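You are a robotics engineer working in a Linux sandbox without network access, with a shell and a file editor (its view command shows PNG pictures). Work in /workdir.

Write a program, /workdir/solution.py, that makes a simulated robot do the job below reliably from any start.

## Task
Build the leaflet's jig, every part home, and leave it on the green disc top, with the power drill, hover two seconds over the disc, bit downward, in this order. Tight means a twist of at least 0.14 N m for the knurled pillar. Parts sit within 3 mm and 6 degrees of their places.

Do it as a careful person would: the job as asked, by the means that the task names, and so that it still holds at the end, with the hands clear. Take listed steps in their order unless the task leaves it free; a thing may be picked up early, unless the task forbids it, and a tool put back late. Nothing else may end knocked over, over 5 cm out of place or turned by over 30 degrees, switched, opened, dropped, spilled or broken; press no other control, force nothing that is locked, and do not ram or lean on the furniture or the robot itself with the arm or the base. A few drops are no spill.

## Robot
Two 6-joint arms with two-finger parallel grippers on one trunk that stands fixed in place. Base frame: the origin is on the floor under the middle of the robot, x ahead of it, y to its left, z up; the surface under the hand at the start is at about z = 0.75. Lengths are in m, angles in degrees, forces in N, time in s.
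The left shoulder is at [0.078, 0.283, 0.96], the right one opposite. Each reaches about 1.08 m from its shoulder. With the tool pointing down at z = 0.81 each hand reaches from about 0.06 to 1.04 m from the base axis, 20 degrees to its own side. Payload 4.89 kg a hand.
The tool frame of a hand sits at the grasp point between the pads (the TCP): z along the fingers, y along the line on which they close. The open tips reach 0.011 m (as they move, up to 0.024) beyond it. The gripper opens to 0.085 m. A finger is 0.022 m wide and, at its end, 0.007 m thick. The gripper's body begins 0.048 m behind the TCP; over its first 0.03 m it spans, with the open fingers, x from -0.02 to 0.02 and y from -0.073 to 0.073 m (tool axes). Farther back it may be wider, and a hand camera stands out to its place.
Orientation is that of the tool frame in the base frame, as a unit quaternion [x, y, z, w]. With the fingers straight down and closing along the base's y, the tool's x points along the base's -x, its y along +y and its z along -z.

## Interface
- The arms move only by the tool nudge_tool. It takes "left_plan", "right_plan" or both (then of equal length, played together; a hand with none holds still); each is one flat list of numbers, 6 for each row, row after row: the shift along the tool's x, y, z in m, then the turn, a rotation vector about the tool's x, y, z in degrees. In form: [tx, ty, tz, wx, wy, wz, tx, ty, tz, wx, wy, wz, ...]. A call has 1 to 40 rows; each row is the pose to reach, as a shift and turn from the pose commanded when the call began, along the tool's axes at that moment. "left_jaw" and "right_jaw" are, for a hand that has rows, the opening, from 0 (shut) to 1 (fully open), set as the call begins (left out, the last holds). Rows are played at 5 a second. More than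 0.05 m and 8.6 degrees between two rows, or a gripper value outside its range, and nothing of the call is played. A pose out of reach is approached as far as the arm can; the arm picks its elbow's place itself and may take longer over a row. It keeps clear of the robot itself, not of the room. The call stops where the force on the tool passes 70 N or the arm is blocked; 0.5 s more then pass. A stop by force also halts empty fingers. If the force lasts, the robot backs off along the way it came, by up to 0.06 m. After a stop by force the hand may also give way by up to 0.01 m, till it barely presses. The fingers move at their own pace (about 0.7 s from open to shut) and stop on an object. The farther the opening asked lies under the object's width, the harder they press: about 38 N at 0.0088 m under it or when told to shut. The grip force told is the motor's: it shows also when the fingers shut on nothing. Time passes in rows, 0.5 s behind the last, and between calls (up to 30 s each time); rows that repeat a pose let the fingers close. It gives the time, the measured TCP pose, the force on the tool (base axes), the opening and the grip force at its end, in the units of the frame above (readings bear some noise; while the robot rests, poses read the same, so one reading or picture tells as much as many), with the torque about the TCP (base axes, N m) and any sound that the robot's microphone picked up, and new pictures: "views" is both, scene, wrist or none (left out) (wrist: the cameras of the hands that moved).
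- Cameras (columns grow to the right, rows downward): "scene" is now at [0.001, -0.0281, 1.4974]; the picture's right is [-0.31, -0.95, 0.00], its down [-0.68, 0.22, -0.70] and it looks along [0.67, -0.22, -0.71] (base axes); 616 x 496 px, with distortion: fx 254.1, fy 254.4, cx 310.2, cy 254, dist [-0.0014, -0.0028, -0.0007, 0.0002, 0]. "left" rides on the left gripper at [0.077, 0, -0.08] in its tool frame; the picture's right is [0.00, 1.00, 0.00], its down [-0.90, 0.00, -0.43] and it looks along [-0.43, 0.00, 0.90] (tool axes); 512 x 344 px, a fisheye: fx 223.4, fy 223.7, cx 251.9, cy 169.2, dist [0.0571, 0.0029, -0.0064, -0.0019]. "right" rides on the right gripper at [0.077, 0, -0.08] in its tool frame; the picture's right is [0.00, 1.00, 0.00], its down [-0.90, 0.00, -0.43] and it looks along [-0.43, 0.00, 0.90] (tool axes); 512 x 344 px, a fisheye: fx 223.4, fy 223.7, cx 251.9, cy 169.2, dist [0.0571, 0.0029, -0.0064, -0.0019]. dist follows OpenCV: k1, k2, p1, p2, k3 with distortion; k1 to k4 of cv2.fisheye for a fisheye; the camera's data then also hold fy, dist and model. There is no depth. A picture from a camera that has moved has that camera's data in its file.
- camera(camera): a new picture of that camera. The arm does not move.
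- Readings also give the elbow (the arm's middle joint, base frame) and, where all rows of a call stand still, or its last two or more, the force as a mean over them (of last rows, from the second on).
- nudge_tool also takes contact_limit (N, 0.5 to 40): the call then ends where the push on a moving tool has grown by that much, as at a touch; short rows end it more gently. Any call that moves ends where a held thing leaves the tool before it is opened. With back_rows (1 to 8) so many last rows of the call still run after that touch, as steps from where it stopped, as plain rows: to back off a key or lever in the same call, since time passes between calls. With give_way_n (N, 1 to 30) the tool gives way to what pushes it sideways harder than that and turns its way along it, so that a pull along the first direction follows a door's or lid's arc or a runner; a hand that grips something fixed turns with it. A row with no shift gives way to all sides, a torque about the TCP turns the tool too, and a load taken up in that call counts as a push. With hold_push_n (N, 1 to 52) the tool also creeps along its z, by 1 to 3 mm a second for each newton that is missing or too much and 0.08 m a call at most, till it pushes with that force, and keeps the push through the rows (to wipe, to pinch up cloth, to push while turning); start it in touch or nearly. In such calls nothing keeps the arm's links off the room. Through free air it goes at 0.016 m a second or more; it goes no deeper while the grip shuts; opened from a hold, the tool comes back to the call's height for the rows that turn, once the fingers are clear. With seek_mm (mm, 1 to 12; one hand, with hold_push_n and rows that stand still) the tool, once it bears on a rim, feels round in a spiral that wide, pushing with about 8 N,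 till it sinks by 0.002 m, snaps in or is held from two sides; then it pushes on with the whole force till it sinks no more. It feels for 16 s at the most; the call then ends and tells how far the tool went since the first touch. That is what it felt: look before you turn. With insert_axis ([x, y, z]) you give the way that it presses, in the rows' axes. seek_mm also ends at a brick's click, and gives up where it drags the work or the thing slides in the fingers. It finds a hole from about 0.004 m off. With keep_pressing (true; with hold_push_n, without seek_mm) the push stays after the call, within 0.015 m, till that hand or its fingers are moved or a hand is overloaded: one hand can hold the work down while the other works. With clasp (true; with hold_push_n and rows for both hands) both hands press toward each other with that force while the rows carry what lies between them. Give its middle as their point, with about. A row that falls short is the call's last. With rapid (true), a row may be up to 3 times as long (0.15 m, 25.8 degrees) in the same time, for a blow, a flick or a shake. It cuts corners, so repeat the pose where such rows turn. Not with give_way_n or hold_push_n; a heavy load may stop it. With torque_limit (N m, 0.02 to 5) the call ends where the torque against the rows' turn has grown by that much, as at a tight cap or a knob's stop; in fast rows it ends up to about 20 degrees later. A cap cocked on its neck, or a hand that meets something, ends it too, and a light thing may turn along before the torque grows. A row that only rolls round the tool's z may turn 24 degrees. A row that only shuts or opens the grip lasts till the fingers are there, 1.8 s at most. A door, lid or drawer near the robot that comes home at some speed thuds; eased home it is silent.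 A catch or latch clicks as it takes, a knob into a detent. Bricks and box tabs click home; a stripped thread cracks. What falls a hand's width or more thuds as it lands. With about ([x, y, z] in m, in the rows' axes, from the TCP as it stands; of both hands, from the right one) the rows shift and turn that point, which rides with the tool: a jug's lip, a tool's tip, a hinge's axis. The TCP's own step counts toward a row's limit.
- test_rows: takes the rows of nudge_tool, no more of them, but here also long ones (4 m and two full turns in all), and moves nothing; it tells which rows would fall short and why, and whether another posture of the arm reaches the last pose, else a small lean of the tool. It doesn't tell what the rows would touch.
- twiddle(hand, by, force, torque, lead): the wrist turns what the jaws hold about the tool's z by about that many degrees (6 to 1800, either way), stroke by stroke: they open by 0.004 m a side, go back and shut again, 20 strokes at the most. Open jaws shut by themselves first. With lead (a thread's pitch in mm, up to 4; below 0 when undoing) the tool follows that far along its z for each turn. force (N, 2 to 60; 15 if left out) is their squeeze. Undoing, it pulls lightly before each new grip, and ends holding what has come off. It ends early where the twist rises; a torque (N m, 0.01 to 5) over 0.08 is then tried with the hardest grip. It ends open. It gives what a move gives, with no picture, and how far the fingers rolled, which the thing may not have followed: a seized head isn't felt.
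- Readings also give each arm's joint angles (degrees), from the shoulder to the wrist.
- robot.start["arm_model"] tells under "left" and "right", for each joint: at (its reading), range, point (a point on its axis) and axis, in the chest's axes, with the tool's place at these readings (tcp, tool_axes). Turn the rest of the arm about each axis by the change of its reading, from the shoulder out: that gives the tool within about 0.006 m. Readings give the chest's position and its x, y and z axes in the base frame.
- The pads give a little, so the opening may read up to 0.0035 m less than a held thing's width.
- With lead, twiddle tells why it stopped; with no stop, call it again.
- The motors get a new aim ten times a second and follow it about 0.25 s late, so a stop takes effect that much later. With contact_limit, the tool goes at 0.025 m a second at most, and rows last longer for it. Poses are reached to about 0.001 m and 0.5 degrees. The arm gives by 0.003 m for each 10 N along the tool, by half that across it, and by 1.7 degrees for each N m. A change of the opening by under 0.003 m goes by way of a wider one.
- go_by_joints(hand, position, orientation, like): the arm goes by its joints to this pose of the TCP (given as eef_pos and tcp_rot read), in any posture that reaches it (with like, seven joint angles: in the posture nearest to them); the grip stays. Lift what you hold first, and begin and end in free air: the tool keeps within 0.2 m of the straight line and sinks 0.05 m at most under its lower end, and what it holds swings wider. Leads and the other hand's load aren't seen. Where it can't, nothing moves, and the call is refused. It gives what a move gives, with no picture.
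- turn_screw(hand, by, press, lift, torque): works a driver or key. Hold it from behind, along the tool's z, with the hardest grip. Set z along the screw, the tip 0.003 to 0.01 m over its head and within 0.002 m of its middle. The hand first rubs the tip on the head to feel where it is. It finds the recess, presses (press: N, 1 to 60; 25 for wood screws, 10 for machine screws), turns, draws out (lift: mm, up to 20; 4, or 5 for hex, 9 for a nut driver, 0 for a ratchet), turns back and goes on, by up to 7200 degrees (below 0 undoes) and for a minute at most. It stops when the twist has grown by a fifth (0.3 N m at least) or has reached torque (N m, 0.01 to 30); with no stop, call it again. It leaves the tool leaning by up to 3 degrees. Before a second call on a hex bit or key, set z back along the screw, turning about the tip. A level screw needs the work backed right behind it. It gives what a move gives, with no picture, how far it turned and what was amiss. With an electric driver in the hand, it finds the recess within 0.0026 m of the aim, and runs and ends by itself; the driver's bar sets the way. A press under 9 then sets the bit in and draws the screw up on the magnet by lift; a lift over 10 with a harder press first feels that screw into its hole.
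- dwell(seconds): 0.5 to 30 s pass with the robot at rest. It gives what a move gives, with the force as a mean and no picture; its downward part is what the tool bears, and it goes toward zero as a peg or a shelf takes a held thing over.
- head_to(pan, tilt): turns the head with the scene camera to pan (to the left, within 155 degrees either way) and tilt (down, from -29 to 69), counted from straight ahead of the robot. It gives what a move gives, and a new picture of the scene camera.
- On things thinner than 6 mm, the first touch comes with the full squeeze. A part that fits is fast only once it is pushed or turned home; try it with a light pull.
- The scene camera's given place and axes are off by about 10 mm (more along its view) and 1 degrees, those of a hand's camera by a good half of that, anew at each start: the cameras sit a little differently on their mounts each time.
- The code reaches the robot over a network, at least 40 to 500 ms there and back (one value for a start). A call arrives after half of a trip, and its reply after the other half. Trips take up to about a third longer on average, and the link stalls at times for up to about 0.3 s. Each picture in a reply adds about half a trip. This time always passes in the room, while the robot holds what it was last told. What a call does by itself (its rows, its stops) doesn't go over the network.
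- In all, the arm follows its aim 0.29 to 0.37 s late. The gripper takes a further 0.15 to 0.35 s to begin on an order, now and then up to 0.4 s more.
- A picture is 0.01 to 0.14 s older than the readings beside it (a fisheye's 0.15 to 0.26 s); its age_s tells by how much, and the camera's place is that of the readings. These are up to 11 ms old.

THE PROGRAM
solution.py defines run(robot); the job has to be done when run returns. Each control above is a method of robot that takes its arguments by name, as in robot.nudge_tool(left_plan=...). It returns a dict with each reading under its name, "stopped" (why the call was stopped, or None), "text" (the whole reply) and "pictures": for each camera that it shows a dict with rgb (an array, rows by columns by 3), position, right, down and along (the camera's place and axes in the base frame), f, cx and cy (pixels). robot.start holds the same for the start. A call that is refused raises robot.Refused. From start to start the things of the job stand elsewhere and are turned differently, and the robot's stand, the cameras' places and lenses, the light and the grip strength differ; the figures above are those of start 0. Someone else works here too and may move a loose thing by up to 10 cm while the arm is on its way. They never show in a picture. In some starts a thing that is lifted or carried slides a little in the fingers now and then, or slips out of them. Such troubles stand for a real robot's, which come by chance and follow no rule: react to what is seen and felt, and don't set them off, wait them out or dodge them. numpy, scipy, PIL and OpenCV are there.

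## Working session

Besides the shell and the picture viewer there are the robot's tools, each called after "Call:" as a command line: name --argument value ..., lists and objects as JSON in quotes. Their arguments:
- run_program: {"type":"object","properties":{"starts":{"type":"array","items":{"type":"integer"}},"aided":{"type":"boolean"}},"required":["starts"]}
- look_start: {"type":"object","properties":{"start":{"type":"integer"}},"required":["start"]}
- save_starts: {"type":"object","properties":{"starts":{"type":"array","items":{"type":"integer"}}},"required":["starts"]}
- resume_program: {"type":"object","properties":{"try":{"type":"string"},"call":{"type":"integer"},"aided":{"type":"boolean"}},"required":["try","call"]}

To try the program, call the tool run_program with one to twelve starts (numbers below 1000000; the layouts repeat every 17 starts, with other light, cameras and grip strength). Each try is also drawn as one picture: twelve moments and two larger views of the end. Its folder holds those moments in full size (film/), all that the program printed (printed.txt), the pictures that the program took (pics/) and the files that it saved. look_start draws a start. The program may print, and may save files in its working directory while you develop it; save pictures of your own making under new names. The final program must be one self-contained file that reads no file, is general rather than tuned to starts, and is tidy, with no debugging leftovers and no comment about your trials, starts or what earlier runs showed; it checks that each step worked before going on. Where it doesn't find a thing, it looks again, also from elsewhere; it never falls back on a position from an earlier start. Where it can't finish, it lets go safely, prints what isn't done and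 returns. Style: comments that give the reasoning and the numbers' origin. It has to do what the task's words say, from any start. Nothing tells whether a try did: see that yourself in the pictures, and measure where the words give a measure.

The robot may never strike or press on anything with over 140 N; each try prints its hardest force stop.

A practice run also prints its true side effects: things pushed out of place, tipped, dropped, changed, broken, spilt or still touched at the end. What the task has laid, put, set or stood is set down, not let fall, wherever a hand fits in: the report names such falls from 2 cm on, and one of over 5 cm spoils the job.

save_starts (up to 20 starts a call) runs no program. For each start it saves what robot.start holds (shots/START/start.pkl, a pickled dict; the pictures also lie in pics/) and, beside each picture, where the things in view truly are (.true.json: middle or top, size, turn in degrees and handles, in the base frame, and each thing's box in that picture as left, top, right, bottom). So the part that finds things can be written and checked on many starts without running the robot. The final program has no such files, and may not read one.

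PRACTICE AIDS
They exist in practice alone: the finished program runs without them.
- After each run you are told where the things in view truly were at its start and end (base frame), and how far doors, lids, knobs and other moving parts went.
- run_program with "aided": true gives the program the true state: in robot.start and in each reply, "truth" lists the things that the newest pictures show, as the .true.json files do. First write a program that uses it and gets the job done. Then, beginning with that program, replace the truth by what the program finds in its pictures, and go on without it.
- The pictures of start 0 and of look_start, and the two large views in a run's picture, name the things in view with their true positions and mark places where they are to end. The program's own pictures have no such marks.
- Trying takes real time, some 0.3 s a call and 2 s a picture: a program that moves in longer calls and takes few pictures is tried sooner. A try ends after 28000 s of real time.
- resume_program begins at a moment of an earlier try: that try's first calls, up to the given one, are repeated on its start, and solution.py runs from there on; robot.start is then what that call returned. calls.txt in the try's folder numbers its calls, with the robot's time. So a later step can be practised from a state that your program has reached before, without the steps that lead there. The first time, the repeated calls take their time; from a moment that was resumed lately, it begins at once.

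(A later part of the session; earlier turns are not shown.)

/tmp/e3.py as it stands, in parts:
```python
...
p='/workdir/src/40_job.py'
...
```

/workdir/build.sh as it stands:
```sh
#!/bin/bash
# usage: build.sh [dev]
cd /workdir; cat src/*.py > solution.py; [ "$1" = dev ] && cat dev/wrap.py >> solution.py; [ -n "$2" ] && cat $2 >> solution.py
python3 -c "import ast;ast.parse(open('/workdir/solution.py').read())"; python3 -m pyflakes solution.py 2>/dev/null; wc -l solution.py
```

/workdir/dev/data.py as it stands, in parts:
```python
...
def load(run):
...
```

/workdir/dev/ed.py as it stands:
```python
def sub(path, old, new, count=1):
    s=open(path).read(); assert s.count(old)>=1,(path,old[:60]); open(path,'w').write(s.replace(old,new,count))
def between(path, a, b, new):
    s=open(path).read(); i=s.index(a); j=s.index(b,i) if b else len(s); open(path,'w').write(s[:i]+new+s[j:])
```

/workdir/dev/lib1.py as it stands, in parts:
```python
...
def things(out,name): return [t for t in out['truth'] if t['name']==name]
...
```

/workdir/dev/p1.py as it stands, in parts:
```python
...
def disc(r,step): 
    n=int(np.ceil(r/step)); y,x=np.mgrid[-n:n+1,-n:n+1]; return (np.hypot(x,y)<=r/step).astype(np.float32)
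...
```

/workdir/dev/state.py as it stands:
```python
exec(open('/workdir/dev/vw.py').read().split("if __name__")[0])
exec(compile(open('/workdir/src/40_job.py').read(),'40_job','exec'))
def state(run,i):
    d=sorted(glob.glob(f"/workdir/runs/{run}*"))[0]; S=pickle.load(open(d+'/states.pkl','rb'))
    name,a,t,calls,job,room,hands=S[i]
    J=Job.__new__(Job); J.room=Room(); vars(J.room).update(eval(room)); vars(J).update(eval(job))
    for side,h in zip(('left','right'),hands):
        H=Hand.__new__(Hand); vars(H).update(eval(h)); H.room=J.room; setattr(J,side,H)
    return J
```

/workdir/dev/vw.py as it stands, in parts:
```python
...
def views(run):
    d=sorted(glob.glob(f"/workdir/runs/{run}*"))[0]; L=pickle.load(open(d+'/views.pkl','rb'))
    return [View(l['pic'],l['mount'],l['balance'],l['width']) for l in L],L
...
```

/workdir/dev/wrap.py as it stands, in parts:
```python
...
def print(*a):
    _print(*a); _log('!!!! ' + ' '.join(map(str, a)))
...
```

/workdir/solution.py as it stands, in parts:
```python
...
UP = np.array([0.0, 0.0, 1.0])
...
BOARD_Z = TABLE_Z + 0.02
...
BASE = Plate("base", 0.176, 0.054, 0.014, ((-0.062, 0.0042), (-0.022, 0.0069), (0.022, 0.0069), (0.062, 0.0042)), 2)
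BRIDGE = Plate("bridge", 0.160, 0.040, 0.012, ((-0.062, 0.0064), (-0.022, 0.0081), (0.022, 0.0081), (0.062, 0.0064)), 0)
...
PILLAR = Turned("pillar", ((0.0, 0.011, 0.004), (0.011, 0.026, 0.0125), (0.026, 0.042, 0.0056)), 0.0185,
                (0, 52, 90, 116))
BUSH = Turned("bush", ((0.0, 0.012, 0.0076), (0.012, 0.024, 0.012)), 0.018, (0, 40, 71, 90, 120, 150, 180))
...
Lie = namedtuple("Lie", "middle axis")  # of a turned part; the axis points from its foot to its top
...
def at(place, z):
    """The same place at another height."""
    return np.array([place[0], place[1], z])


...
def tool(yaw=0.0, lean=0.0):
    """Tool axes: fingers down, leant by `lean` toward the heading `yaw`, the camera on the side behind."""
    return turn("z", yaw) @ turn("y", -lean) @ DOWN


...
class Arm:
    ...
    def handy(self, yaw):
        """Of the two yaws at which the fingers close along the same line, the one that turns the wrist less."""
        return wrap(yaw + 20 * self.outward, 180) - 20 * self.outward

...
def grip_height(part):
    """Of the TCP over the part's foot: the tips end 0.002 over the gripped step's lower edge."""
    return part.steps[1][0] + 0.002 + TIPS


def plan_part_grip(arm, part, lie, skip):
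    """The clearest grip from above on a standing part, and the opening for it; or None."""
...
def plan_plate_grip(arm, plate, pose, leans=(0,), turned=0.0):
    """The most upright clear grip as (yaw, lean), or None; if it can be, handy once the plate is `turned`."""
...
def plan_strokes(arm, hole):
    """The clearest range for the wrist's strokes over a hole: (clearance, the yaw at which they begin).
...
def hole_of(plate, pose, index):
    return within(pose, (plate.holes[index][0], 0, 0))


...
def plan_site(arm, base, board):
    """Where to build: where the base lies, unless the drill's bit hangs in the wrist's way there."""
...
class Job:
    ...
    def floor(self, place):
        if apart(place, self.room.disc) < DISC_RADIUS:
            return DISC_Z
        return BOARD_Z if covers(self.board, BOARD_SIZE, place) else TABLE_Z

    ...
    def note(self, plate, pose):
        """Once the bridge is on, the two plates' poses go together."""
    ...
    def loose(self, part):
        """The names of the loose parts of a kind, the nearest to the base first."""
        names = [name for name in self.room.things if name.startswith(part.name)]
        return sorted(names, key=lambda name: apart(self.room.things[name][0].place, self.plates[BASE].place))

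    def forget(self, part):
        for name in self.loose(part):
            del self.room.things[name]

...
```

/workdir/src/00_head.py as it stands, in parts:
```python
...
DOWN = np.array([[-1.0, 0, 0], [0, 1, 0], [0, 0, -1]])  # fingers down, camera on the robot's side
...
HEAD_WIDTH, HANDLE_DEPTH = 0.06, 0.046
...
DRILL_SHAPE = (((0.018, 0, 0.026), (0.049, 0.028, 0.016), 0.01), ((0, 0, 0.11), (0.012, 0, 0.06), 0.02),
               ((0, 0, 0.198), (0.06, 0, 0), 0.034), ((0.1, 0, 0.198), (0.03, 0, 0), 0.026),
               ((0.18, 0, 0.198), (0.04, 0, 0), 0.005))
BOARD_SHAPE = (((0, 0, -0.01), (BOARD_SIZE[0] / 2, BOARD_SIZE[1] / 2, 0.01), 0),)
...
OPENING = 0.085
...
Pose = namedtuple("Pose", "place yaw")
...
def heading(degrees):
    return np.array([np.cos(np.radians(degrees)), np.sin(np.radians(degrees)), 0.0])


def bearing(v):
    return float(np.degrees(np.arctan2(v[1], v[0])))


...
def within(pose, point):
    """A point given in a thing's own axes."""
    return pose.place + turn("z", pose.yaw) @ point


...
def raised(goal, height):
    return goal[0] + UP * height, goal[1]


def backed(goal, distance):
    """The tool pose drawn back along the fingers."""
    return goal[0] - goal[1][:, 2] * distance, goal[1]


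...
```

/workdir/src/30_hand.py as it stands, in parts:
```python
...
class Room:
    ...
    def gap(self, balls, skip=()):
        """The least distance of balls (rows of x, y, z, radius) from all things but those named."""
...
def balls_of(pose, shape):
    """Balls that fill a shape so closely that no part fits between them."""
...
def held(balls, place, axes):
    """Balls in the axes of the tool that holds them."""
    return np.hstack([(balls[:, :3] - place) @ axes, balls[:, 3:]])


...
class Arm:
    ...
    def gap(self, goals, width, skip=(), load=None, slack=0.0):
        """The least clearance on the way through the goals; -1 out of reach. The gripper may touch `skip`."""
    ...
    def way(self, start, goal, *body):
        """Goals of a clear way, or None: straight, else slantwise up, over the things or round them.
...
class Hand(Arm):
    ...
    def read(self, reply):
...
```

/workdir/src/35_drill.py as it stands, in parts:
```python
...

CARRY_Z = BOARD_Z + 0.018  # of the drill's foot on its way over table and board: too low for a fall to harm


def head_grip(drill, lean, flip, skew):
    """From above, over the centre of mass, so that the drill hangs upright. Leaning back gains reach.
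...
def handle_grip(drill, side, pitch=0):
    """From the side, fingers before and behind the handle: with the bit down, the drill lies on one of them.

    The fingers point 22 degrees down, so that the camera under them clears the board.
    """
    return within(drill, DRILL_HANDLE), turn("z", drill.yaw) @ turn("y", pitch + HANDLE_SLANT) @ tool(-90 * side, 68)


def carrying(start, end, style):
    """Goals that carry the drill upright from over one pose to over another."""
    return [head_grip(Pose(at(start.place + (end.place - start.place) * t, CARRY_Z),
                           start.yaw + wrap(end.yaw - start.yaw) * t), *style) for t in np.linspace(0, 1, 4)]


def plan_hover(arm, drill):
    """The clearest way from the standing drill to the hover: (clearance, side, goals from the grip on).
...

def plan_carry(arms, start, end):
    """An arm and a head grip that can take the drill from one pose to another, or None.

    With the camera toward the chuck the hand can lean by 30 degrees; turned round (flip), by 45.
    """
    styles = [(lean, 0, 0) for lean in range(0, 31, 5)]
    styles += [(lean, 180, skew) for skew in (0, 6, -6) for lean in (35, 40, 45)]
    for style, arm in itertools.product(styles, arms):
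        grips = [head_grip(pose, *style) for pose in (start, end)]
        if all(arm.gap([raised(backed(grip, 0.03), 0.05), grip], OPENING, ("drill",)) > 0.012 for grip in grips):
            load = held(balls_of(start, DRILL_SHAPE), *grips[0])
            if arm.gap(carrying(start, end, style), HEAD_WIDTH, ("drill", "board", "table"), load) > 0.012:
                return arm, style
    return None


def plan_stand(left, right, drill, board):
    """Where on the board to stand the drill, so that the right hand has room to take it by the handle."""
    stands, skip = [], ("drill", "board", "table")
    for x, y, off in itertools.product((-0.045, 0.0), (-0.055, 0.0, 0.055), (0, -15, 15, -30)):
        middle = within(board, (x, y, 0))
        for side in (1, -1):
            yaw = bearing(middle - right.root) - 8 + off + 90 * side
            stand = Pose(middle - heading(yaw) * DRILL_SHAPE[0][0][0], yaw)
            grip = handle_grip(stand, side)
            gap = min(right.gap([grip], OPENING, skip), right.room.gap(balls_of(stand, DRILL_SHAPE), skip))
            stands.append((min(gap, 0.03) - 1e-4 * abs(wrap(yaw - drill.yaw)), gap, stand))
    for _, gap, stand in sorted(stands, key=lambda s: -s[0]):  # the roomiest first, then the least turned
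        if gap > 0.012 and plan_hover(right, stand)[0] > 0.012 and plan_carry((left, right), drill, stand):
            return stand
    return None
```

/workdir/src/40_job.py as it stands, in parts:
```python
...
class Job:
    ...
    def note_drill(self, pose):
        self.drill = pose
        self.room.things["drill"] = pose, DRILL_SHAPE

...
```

```bash
cd /workdir; cat > dev/q24.py <<'EOF'
exec(open('/workdir/dev/state.py').read())
import time
seen=set(); rng=np.random.default_rng(int(sys.argv[1])); half=int(sys.argv[1])%2
def jit(p,s,a): return Pose(p.place+np.append(rng.normal(0,s,2),0),p.yaw+rng.normal(0,a))
def parked(J):
    for H in (J.left,J.right):
        H.place,H.axes=np.array([0.42,0.52*H.outward,1.2]),DOWN; H.aim=H.now
def reach(H,J,before):
    # from a look pose to the pose before the grip
    return H.way(H.now,before,OPENING) is not None
for d in sorted(glob.glob('/workdir/runs/02[1267]*'),key=lambda d:int(d.split('start')[1])%17):
    s=int(d.split('start')[1]); S=pickle.load(open(d+'/states.pkl','rb'))
    i=[k for k,x in enumerate(S) if x[0]=='hover_drill']
    if not i or s%17 in seen or s%17%2!=half: continue
    seen.add(s%17); out=[]
    for n in range(6):
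        J=state(d.split('/')[-1],i[0]); parked(J)
        J.room.disc=J.room.disc+np.append(rng.normal(0,0.007,2),0); J.note_drill(jit(J.drill,0.003,1.5)); J.board=jit(J.board,0.003,1); J.room.things['board']=J.board,BOARD_SHAPE
        home=J.drill; g=plan_hover(J.right,J.drill)[0]
        if g>=0.008: out.append(f"direct{g*1000:.0f}"); continue
        st=plan_stand(J.left,J.right,J.drill,J.board)
        if st is None: out.append('NOSTAND'); continue
        pl=plan_carry((J.left,J.right),J.drill,st); J.note_drill(jit(J.drill,0.002,1)); home=J.drill
        p2=plan_carry(pl[:1],J.drill,st)
        if p2 is None: out.append('NOCARRY2'); continue
        w=reach(p2[0],J,raised(backed(head_grip(J.drill,*p2[1]),0.03),0.05))
        J.note_drill(jit(st,0.003,2)); g,side,way=plan_hover(J.right,J.drill)
        w2=side and reach(J.right,J,backed(handle_grip(J.drill,side),0.08))
        J.note_drill(jit(st,0.005,3)); p3=plan_carry((J.left,J.right),J.drill,home)
        out.append(f"{p2[0].side[0]}{p2[1][0]}{'' if w else 'NOWAY'}/{g*1000:.0f}{'' if w2 else 'NOWAY'}/{p3 and p3[0].side[0]+str(p3[1][0])}")
    print(s%17,*out,flush=True)
EOF
export OMP_NUM_THREADS=1; (timeout 550 python3 dev/q24.py 0 > /tmp/a0 2>&1 &  timeout 550 python3 dev/q24.py 1 > /tmp/a1 2>&1; wait); cat /tmp/a0 /tmp/a1 | sort -n
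```

```text
0 l0/28/l0 l0/36/l0 l0/10/l0 l0/19/l0 l0/36/l0 l0/36/l0
1 NOSTAND l20/36/l20 l20/29/l20 l20/36/l20 l20/36/l20 l20/36/l20
2 l25/36/l25 l25/36/l25 l25/36/l25 l25/36/l25 l25/36/l25 l25/36/l25
3 l0/25/l0 l0/9/l0 l0/36/l0 l0/24/l0 l0/36/l0 l0/5/l0
4 l30/36/l30 l30/36/l30 l30/34/r25 r25/36/r25 l25/33/l25 l25/36/l25
5 l35/36/l35 l35/36/l35 l40/36/l40 l35/36/l35 l35/36/l35 l35/36/l35
6 l0/36/l0 l0/36/l0 l0/36/l0 l0/36/l0 l0/36/l0 l0/36/l0
7 r30/45/r30 l30/36/l30 r25/36/r25 r25/36/r25 r25/36/r25 r30/36/r30
8 l35/10/l35 l35/30/l35 l35/36/l35 l35/36/l35 l35/23/l35 l35/36/l35
9 l20/36/l20 l20/36/l20 l20/36/l20 l20/36/l20 l20/36/l20 l20/36/l20
10 l15/36/l15 l15/36/l15 l15/36/l15 l15/36/l15 l15/36/l15 l15/36/l15
11 l10/36/l10 l10/36/l10 l10/13/l10 l10/26/l10 l10/36/l10 l10/36/l10
12 l15/36/l15 l15/36/l15 l15/36/l15 l20/36/l20 l20/25/l20 l15/36/l15
13 l20/36/l20 l20/36/l20 l15/36/l15 l15/36/l15 l15/36/l15 l15/36/l15
14 l0/36/l0 l0/36/l0 l0/36/l0 l5/36/l5 l0/36/l0 l0/36/l0
15 l15/36/l15 l10/27/l10 l10/25/l10 l10/36/l10 l10/36/l10 l15/36/l15
16 l15/17/l15 l15/36/l15 l15/36/l15 l15/36/l15 l15/36/l15 l15/36/l15
```

```bash
cd /workdir; cat > dev/q25.py <<'EOF'
exec(open('/workdir/dev/state.py').read())
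E=[]
for d in sorted(glob.glob('/workdir/runs/02[1267]*')+glob.glob('/workdir/runs/03[01]*')):
    V=pickle.load(open(d+'/views.pkl','rb')); J=state(d.split('/')[-1],1)
    t=next(t for v in V for t in v['truth'] or [] if t['name']=='round green disc'); E.append(J.room.disc[:2]-t['centre'][:2])
    if int(d.split('start')[1])%17==1: print(d,E[-1])
E=np.array(E); print(E.mean(0),E.std(0),abs(E).max(0))
def parked(J):
    for H in (J.left,J.right):
        H.place,H.axes=np.array([0.42,0.52*H.outward,1.2]),DOWN; H.aim=H.now
d='022_start35'; S=pickle.load(open('/workdir/runs/'+d+'/states.pkl','rb')); i=[k for k,x in enumerate(S) if x[0]=='hover_drill'][0]
J=state(d,i); parked(J); print(J.drill,J.board,J.room.disc)
right,left,board,drill=J.right,J.left,J.board,J.drill; skip=("drill","board","table")
for x, y, off in itertools.product((-0.045, 0.0), (-0.055, 0.0, 0.055), (0, -15, 15, -30)):
    middle = within(board, (x, y, 0))
    for side in (1, -1):
        yaw = bearing(middle - right.root) - 8 + off + 90 * side
        stand = Pose(middle - heading(yaw) * DRILL_SHAPE[0][0][0], yaw)
        grip = handle_grip(stand, side)
        g=right.gap([grip], OPENING, skip), right.room.gap(balls_of(stand, DRILL_SHAPE), skip)
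        if min(g)>-0.01:
            c=plan_carry((left,right),drill,stand)
            print(x,y,off,side,round(yaw),np.round(g,3),round(plan_hover(right,stand)[0],3),c and (c[0].side,c[1]))
EOF
OMP_NUM_THREADS=1 python3 dev/q25.py
```

```text
/workdir/runs/022_start35 [ 0.005 -0.002]
/workdir/runs/027_start52 [ 0.013 -0.002]
/workdir/runs/031_start69 [ 0.013 -0.006]
[ 0.0056 -0.0072] [0.0053 0.0056] [0.017 0.022]
Pose(place=array([0.9784, 0.0633, 0.75  ]), yaw=176.809927460298) Pose(place=array([0.7415, 0.262 , 0.77  ]), yaw=0.0) [ 0.828 -0.346  0.997]
-0.045 -0.055 0 -1 -53 [0.   0.05] -0.0 None
-0.045 -0.055 -15 1 112 [0.034 0.121] 0.033 ('left', (20, 0, 0))
-0.045 -0.055 -15 -1 -68 [0.05  0.029] 0.045 None
-0.045 -0.055 -30 1 97 [0.054 0.121] 0.045 ('left', (20, 0, 0))
-0.045 -0.055 -30 -1 -83 [0.053 0.028] 0.045 ('left', (20, 0, 0))
-0.045 0.0 0 1 129 [0.011 0.184] 0.009 ('left', (20, 0, 0))
-0.045 0.0 0 -1 -51 [0.031 0.11 ] 0.028 ('left', (20, 0, 0))
-0.045 0.0 -15 1 114 [0.05  0.176] 0.04 ('left', (20, 0, 0))
-0.045 0.0 -15 -1 -66 [0.05  0.085] 0.045 ('left', (20, 0, 0))
-0.045 0.0 -30 1 99 [0.054 0.174] 0.045 ('left', (20, 0, 0))
-0.045 0.0 -30 -1 -81 [0.053 0.08 ] 0.045 ('left', (20, 0, 0))
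-0.045 0.055 0 1 131 [0.047 0.24 ] 0.036 ('left', (20, 0, 0))
-0.045 0.055 0 -1 -49 [0.049 0.17 ] 0.044 ('left', (20, 0, 0))
-0.045 0.055 -15 1 116 [0.05  0.231] 0.039 ('left', (20, 0, 0))
-0.045 0.055 -15 -1 -64 [0.05  0.143] 0.045 ('left', (20, 0, 0))
-0.045 0.055 15 1 146 [-0.007  0.253] -1.0 ('left', (20, 0, 0))
-0.045 0.055 15 -1 -34 [0.012 0.211] -1.0 ('left', (20, 0, 0))
-0.045 0.055 -30 1 101 [0.054 0.228] 0.045 ('left', (20, 0, 0))
-0.045 0.055 -30 -1 -79 [0.053 0.133] 0.045 ('left', (20, 0, 0))
0.0 -0.055 -15 1 110 [0.015 0.113] 0.013 ('left', (20, 0, 0))
0.0 -0.055 -15 -1 -70 [0.035 0.022] 0.032 None
0.0 -0.055 -30 1 95 [0.054 0.112] 0.036 ('left', (20, 0, 0))
0.0 -0.055 -30 -1 -85 [0.053 0.018] 0.036 ('left', (20, 0, 0))
0.0 0.0 0 1 127 [-0.006  0.177] -1.0 ('left', (20, 0, 0))
0.0 0.0 0 -1 -53 [0.015 0.107] 0.011 ('left', (20, 0, 0))
0.0 0.0 -15 1 112 [0.05  0.169] 0.036 ('left', (20, 0, 0))
0.0 0.0 -15 -1 -68 [0.05 0.08] 0.036 ('left', (20, 0, 0))
0.0 0.0 -30 1 97 [0.054 0.166] 0.036 ('left', (20, 0, 0))
0.0 0.0 -30 -1 -83 [0.053 0.071] 0.036 ('left', (20, 0, 0))
0.0 0.055 0 1 129 [0.032 0.234] 0.026 ('left', (20, 0, 0))
0.0 0.055 0 -1 -51 [0.049 0.167] 0.036 ('left', (20, 0, 0))
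0.0 0.055 -15 1 114 [0.05  0.224] 0.036 ('left', (20, 0, 0))
0.0 0.055 -15 -1 -66 [0.05  0.138] 0.036 ('left', (20, 0, 0))
0.0 0.055 15 -1 -36 [-0.002  0.209] -1.0 ('left', (20, 0, 0))
0.0 0.055 -30 1 99 [0.054 0.221] 0.036 ('left', (20, 0, 0))
0.0 0.055 -30 -1 -81 [0.053 0.126] 0.036 ('left', (20, 0, 0))
```

```bash
cd /workdir; cat > dev/q26.py <<'EOF'
exec(open('/workdir/dev/state.py').read())
def parked(J):
    for H in (J.left,J.right):
        H.place,H.axes=np.array([0.42,0.52*H.outward,1.2]),DOWN; H.aim=H.now
def jit(p,s,a): return Pose(p.place+np.append(rng.normal(0,s,2),0),p.yaw+rng.normal(0,a))
rng=np.random.default_rng(1)
d='022_start35'; S=pickle.load(open('/workdir/runs/'+d+'/states.pkl','rb')); i=[k for k,x in enumerate(S) if x[0]=='hover_drill'][0]
J=state(d,i); parked(J)
J.room.disc=J.room.disc+np.append(rng.normal(0,0.007,2),0); J.note_drill(jit(J.drill,0.003,1.5)); print(J.drill,J.room.disc)
print('drill to disc', J.room.gap(balls_of(J.drill,DRILL_SHAPE),('drill','table')))
middle = within(J.board, (-0.045, 0, 0)); st=Pose(middle - heading(114) * DRILL_SHAPE[0][0][0], 114)
for style in [(l,0,0) for l in (15,20,25,30)]+[(35,180,0),(40,180,0)]:
    arm=J.left; grips=[head_grip(p,*style) for p in (J.drill,st)]
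    load = held(balls_of(J.drill, DRILL_SHAPE), *grips[0])
    print(style,[round(arm.gap([raised(backed(g, 0.03), 0.05), g], OPENING, ("drill",)),3) for g in grips],[round(arm.gap([g], HEAD_WIDTH, ("drill", "board", "table"), load),3) for g in carrying(J.drill,st,style)])
seen=set()
for d in sorted(glob.glob('/workdir/runs/02[1267]*')+glob.glob('/workdir/runs/03[01]*'),key=lambda d:int(d.split('start')[1])%17):
    J=state(d.split('/')[-1],1); print(int(d.split('start')[1])%17, round(J.room.gap(balls_of(J.drill,DRILL_SHAPE),('drill','table','board'))*1000),end=' | ')
EOF
OMP_NUM_THREADS=1 python3 dev/q26.py
```

```text
Pose(place=array([0.9794, 0.0594, 0.75  ]), yaw=178.1679612603077) [ 0.8304 -0.3402  0.997 ]
drill to disc 0.036476608183827426
(15, 0, 0) [-1.0, 0.188] [-1.0, 0.082, 0.112, 0.171]
(20, 0, 0) [0.013, 0.188] [0.036, 0.082, 0.112, 0.171]
(25, 0, 0) [0.013, 0.188] [0.036, 0.082, 0.112, 0.171]
(30, 0, 0) [0.012, 0.187] [0.036, 0.082, 0.112, 0.171]
(35, 180, 0) [0.011, 0.187] [0.036, 0.082, 0.112, 0.171]
(40, 180, 0) [0.011, 0.19] [0.036, 0.082, 0.112, 0.171]
0 46 | 0 48 | 0 47 | 1 44 | 1 48 | 1 48 | 2 104 | 2 102 | 3 70 | 3 68 | 4 66 | 4 64 | 4 64 | 5 108 | 5 103 | 5 103 | 6 72 | 7 47 | 7 47 | 8 94 | 9 51 | 9 50 | 10 90 | 10 90 | 10 93 | 11 91 | 11 89 | 12 92 | 12 90 | 12 91 | 13 123 | 13 112 | 13 125 | 14 40 | 14 30 | 14 35 | 15 58 | 15 58 | 15 45 | 16 86 | 16 85 | 16 82 | 
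```

```bash
cd /workdir; cat > /tmp/e5.py <<'EOF'
import sys; sys.path.insert(0,'/workdir/dev')
from ed import sub, between
p='/workdir/src/35_drill.py'
sub(p,'''too low for a fall to harm
''','''too low for a fall to harm
NEEDS = (0.012, 0.004)  # clearance for that way: what is wished for, and what will do if the drill stands by the disc
''')
sub(p,'def plan_carry(arms, start, end):','def plan_carry(arms, start, end, needs=NEEDS):')
sub(p,'for style, arm in itertools.product(styles, arms):','for need, style, arm in itertools.product(needs, styles, arms):')
sub(p,'grip], OPENING, ("drill",)) > 0.012 for grip in grips):','grip], OPENING, ("drill",)) > need for grip in grips):')
sub(p,'("drill", "board", "table"), load) > 0.012:','("drill", "board", "table"), load) > need:')
between(p,'    for _, gap, stand in sorted(stands',None,'''    stands.sort(key=lambda s: -s[0])  # the roomiest first, then the least turned
    for need, (_, gap, stand) in itertools.product(NEEDS, stands):
        if gap > 0.012 and plan_carry((left, right), drill, stand, (need,)) and plan_hover(right, stand)[0] > 0.012:
            return stand
    return None
''')
EOF
python3 /tmp/e5.py; ./build.sh; awk 'length>120' solution.py; cat > dev/q27.py <<'EOF'
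exec(open('/workdir/dev/state.py').read())
seen=set(); rng=np.random.default_rng(int(sys.argv[1])); half=int(sys.argv[1])%2
def jit(p,s,a): return Pose(p.place+np.append(rng.normal(0,s,2),0),p.yaw+rng.normal(0,a))
for d in sorted(glob.glob('/workdir/runs/02[1267]*'),key=lambda d:int(d.split('start')[1])%17):
    s=int(d.split('start')[1])
    if s%17 in seen or s%17%2!=half: continue
    seen.add(s%17); out=[]
    for n in range(5):
        J=state(d.split('/')[-1],1); H=J.left
        J.note_drill(jit(J.drill,0.004,2)); J.board=jit(J.board,0.003,1); J.room.things['board']=J.board,BOARD_SHAPE
        site=plan_site(H,J.plates[BASE],J.board); mv=site is not J.plates[BASE]
        ok=not mv or plan_plate_grip(H,BASE,J.plates[BASE]) and plan_plate_grip(H,BASE,site)
        J.note(BASE,site); g=min(plan_strokes(H,hole_of(BASE,site,i))[0] for i in (0,3))
        parts=[]
        for part in (PILLAR,BUSH):
            for name in J.loose(part):
                pl=J.room.things[name][0].place; under="board" if J.floor(pl)==BOARD_Z else "table"
                if not plan_part_grip(H,part,Lie(at(pl,J.floor(pl)+part.middle),UP),(name,under)): parts.append(name)
        J.forget(PILLAR); J.forget(BUSH); J.room.things.pop('bridge'); J.fitted={(PILLAR,0),(PILLAR,3),(BUSH,1),(BUSH,2)}; J.bridged=True; J.note(BASE,site)
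        jg=plan_plate_grip(H,BASE,site)
        bg=min(H.gap([(hole_of(BRIDGE,J.plates[BRIDGE],i)+UP*(grip_height(BUSH)+z),tool(H.handy(site.yaw))) for z in (0.03,-0.012)],0.036,('base',)) for i in (1,2))
        out.append(f"{'mv' if mv else ''}{g*1000:.0f}/{bg*1000:.0f}{'' if ok else 'NOGRIP'}{'' if jg else 'NOJIG'}{parts or ''}")
    print(s%17,*out,flush=True)
EOF
export OMP_NUM_THREADS=1; (timeout 550 python3 dev/q27.py 0 > /tmp/a0 2>&1 &  timeout 550 python3 dev/q27.py 1 > /tmp/a1 2>&1; wait); cat /tmp/a0 /tmp/a1 | sort -n
```

```text
1924 solution.py
0 mv22/45 mv18/45 mv12/45 mv14/45 mv20/45
1 30/45 30/45 30/45 30/45 30/45
2 mv30/45 mv26/45 mv30/45 mv29/45 mv30/45
3 mv30/45 22/45 18/45 mv30/45 21/45
4 mv30/45 mv29/45 mv30/45 mv29/45 mv30/45
5 mv26/45 mv30/45 mv30/45 mv30/45 mv28/45
6 30/45 30/45 30/45 30/45 30/45
7 30/45 30/45 30/45 30/45 30/45
8 mv28/45 mv22/45 mv26/45 mv25/45 mv22/45
9 30/45 30/45 30/45 30/45 30/45
10 30/45 28/45 30/45 30/45 26/45
11 30/45 30/45 30/45 30/45 30/45
12 30/45 30/45 30/45 30/45 30/45
13 mv30/45 mv30/45 mv30/45 mv30/45 mv30/45
14 30/45 30/45 30/45 30/45 30/45
15 30/45 30/45 30/45 30/45 30/45
16 30/45 30/45 30/45 30/45 30/45
```

```bash
cd /workdir; rm -rf src_v23; cp -r src src_v23; ./build.sh dev
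```

```text
2034 solution.py
```

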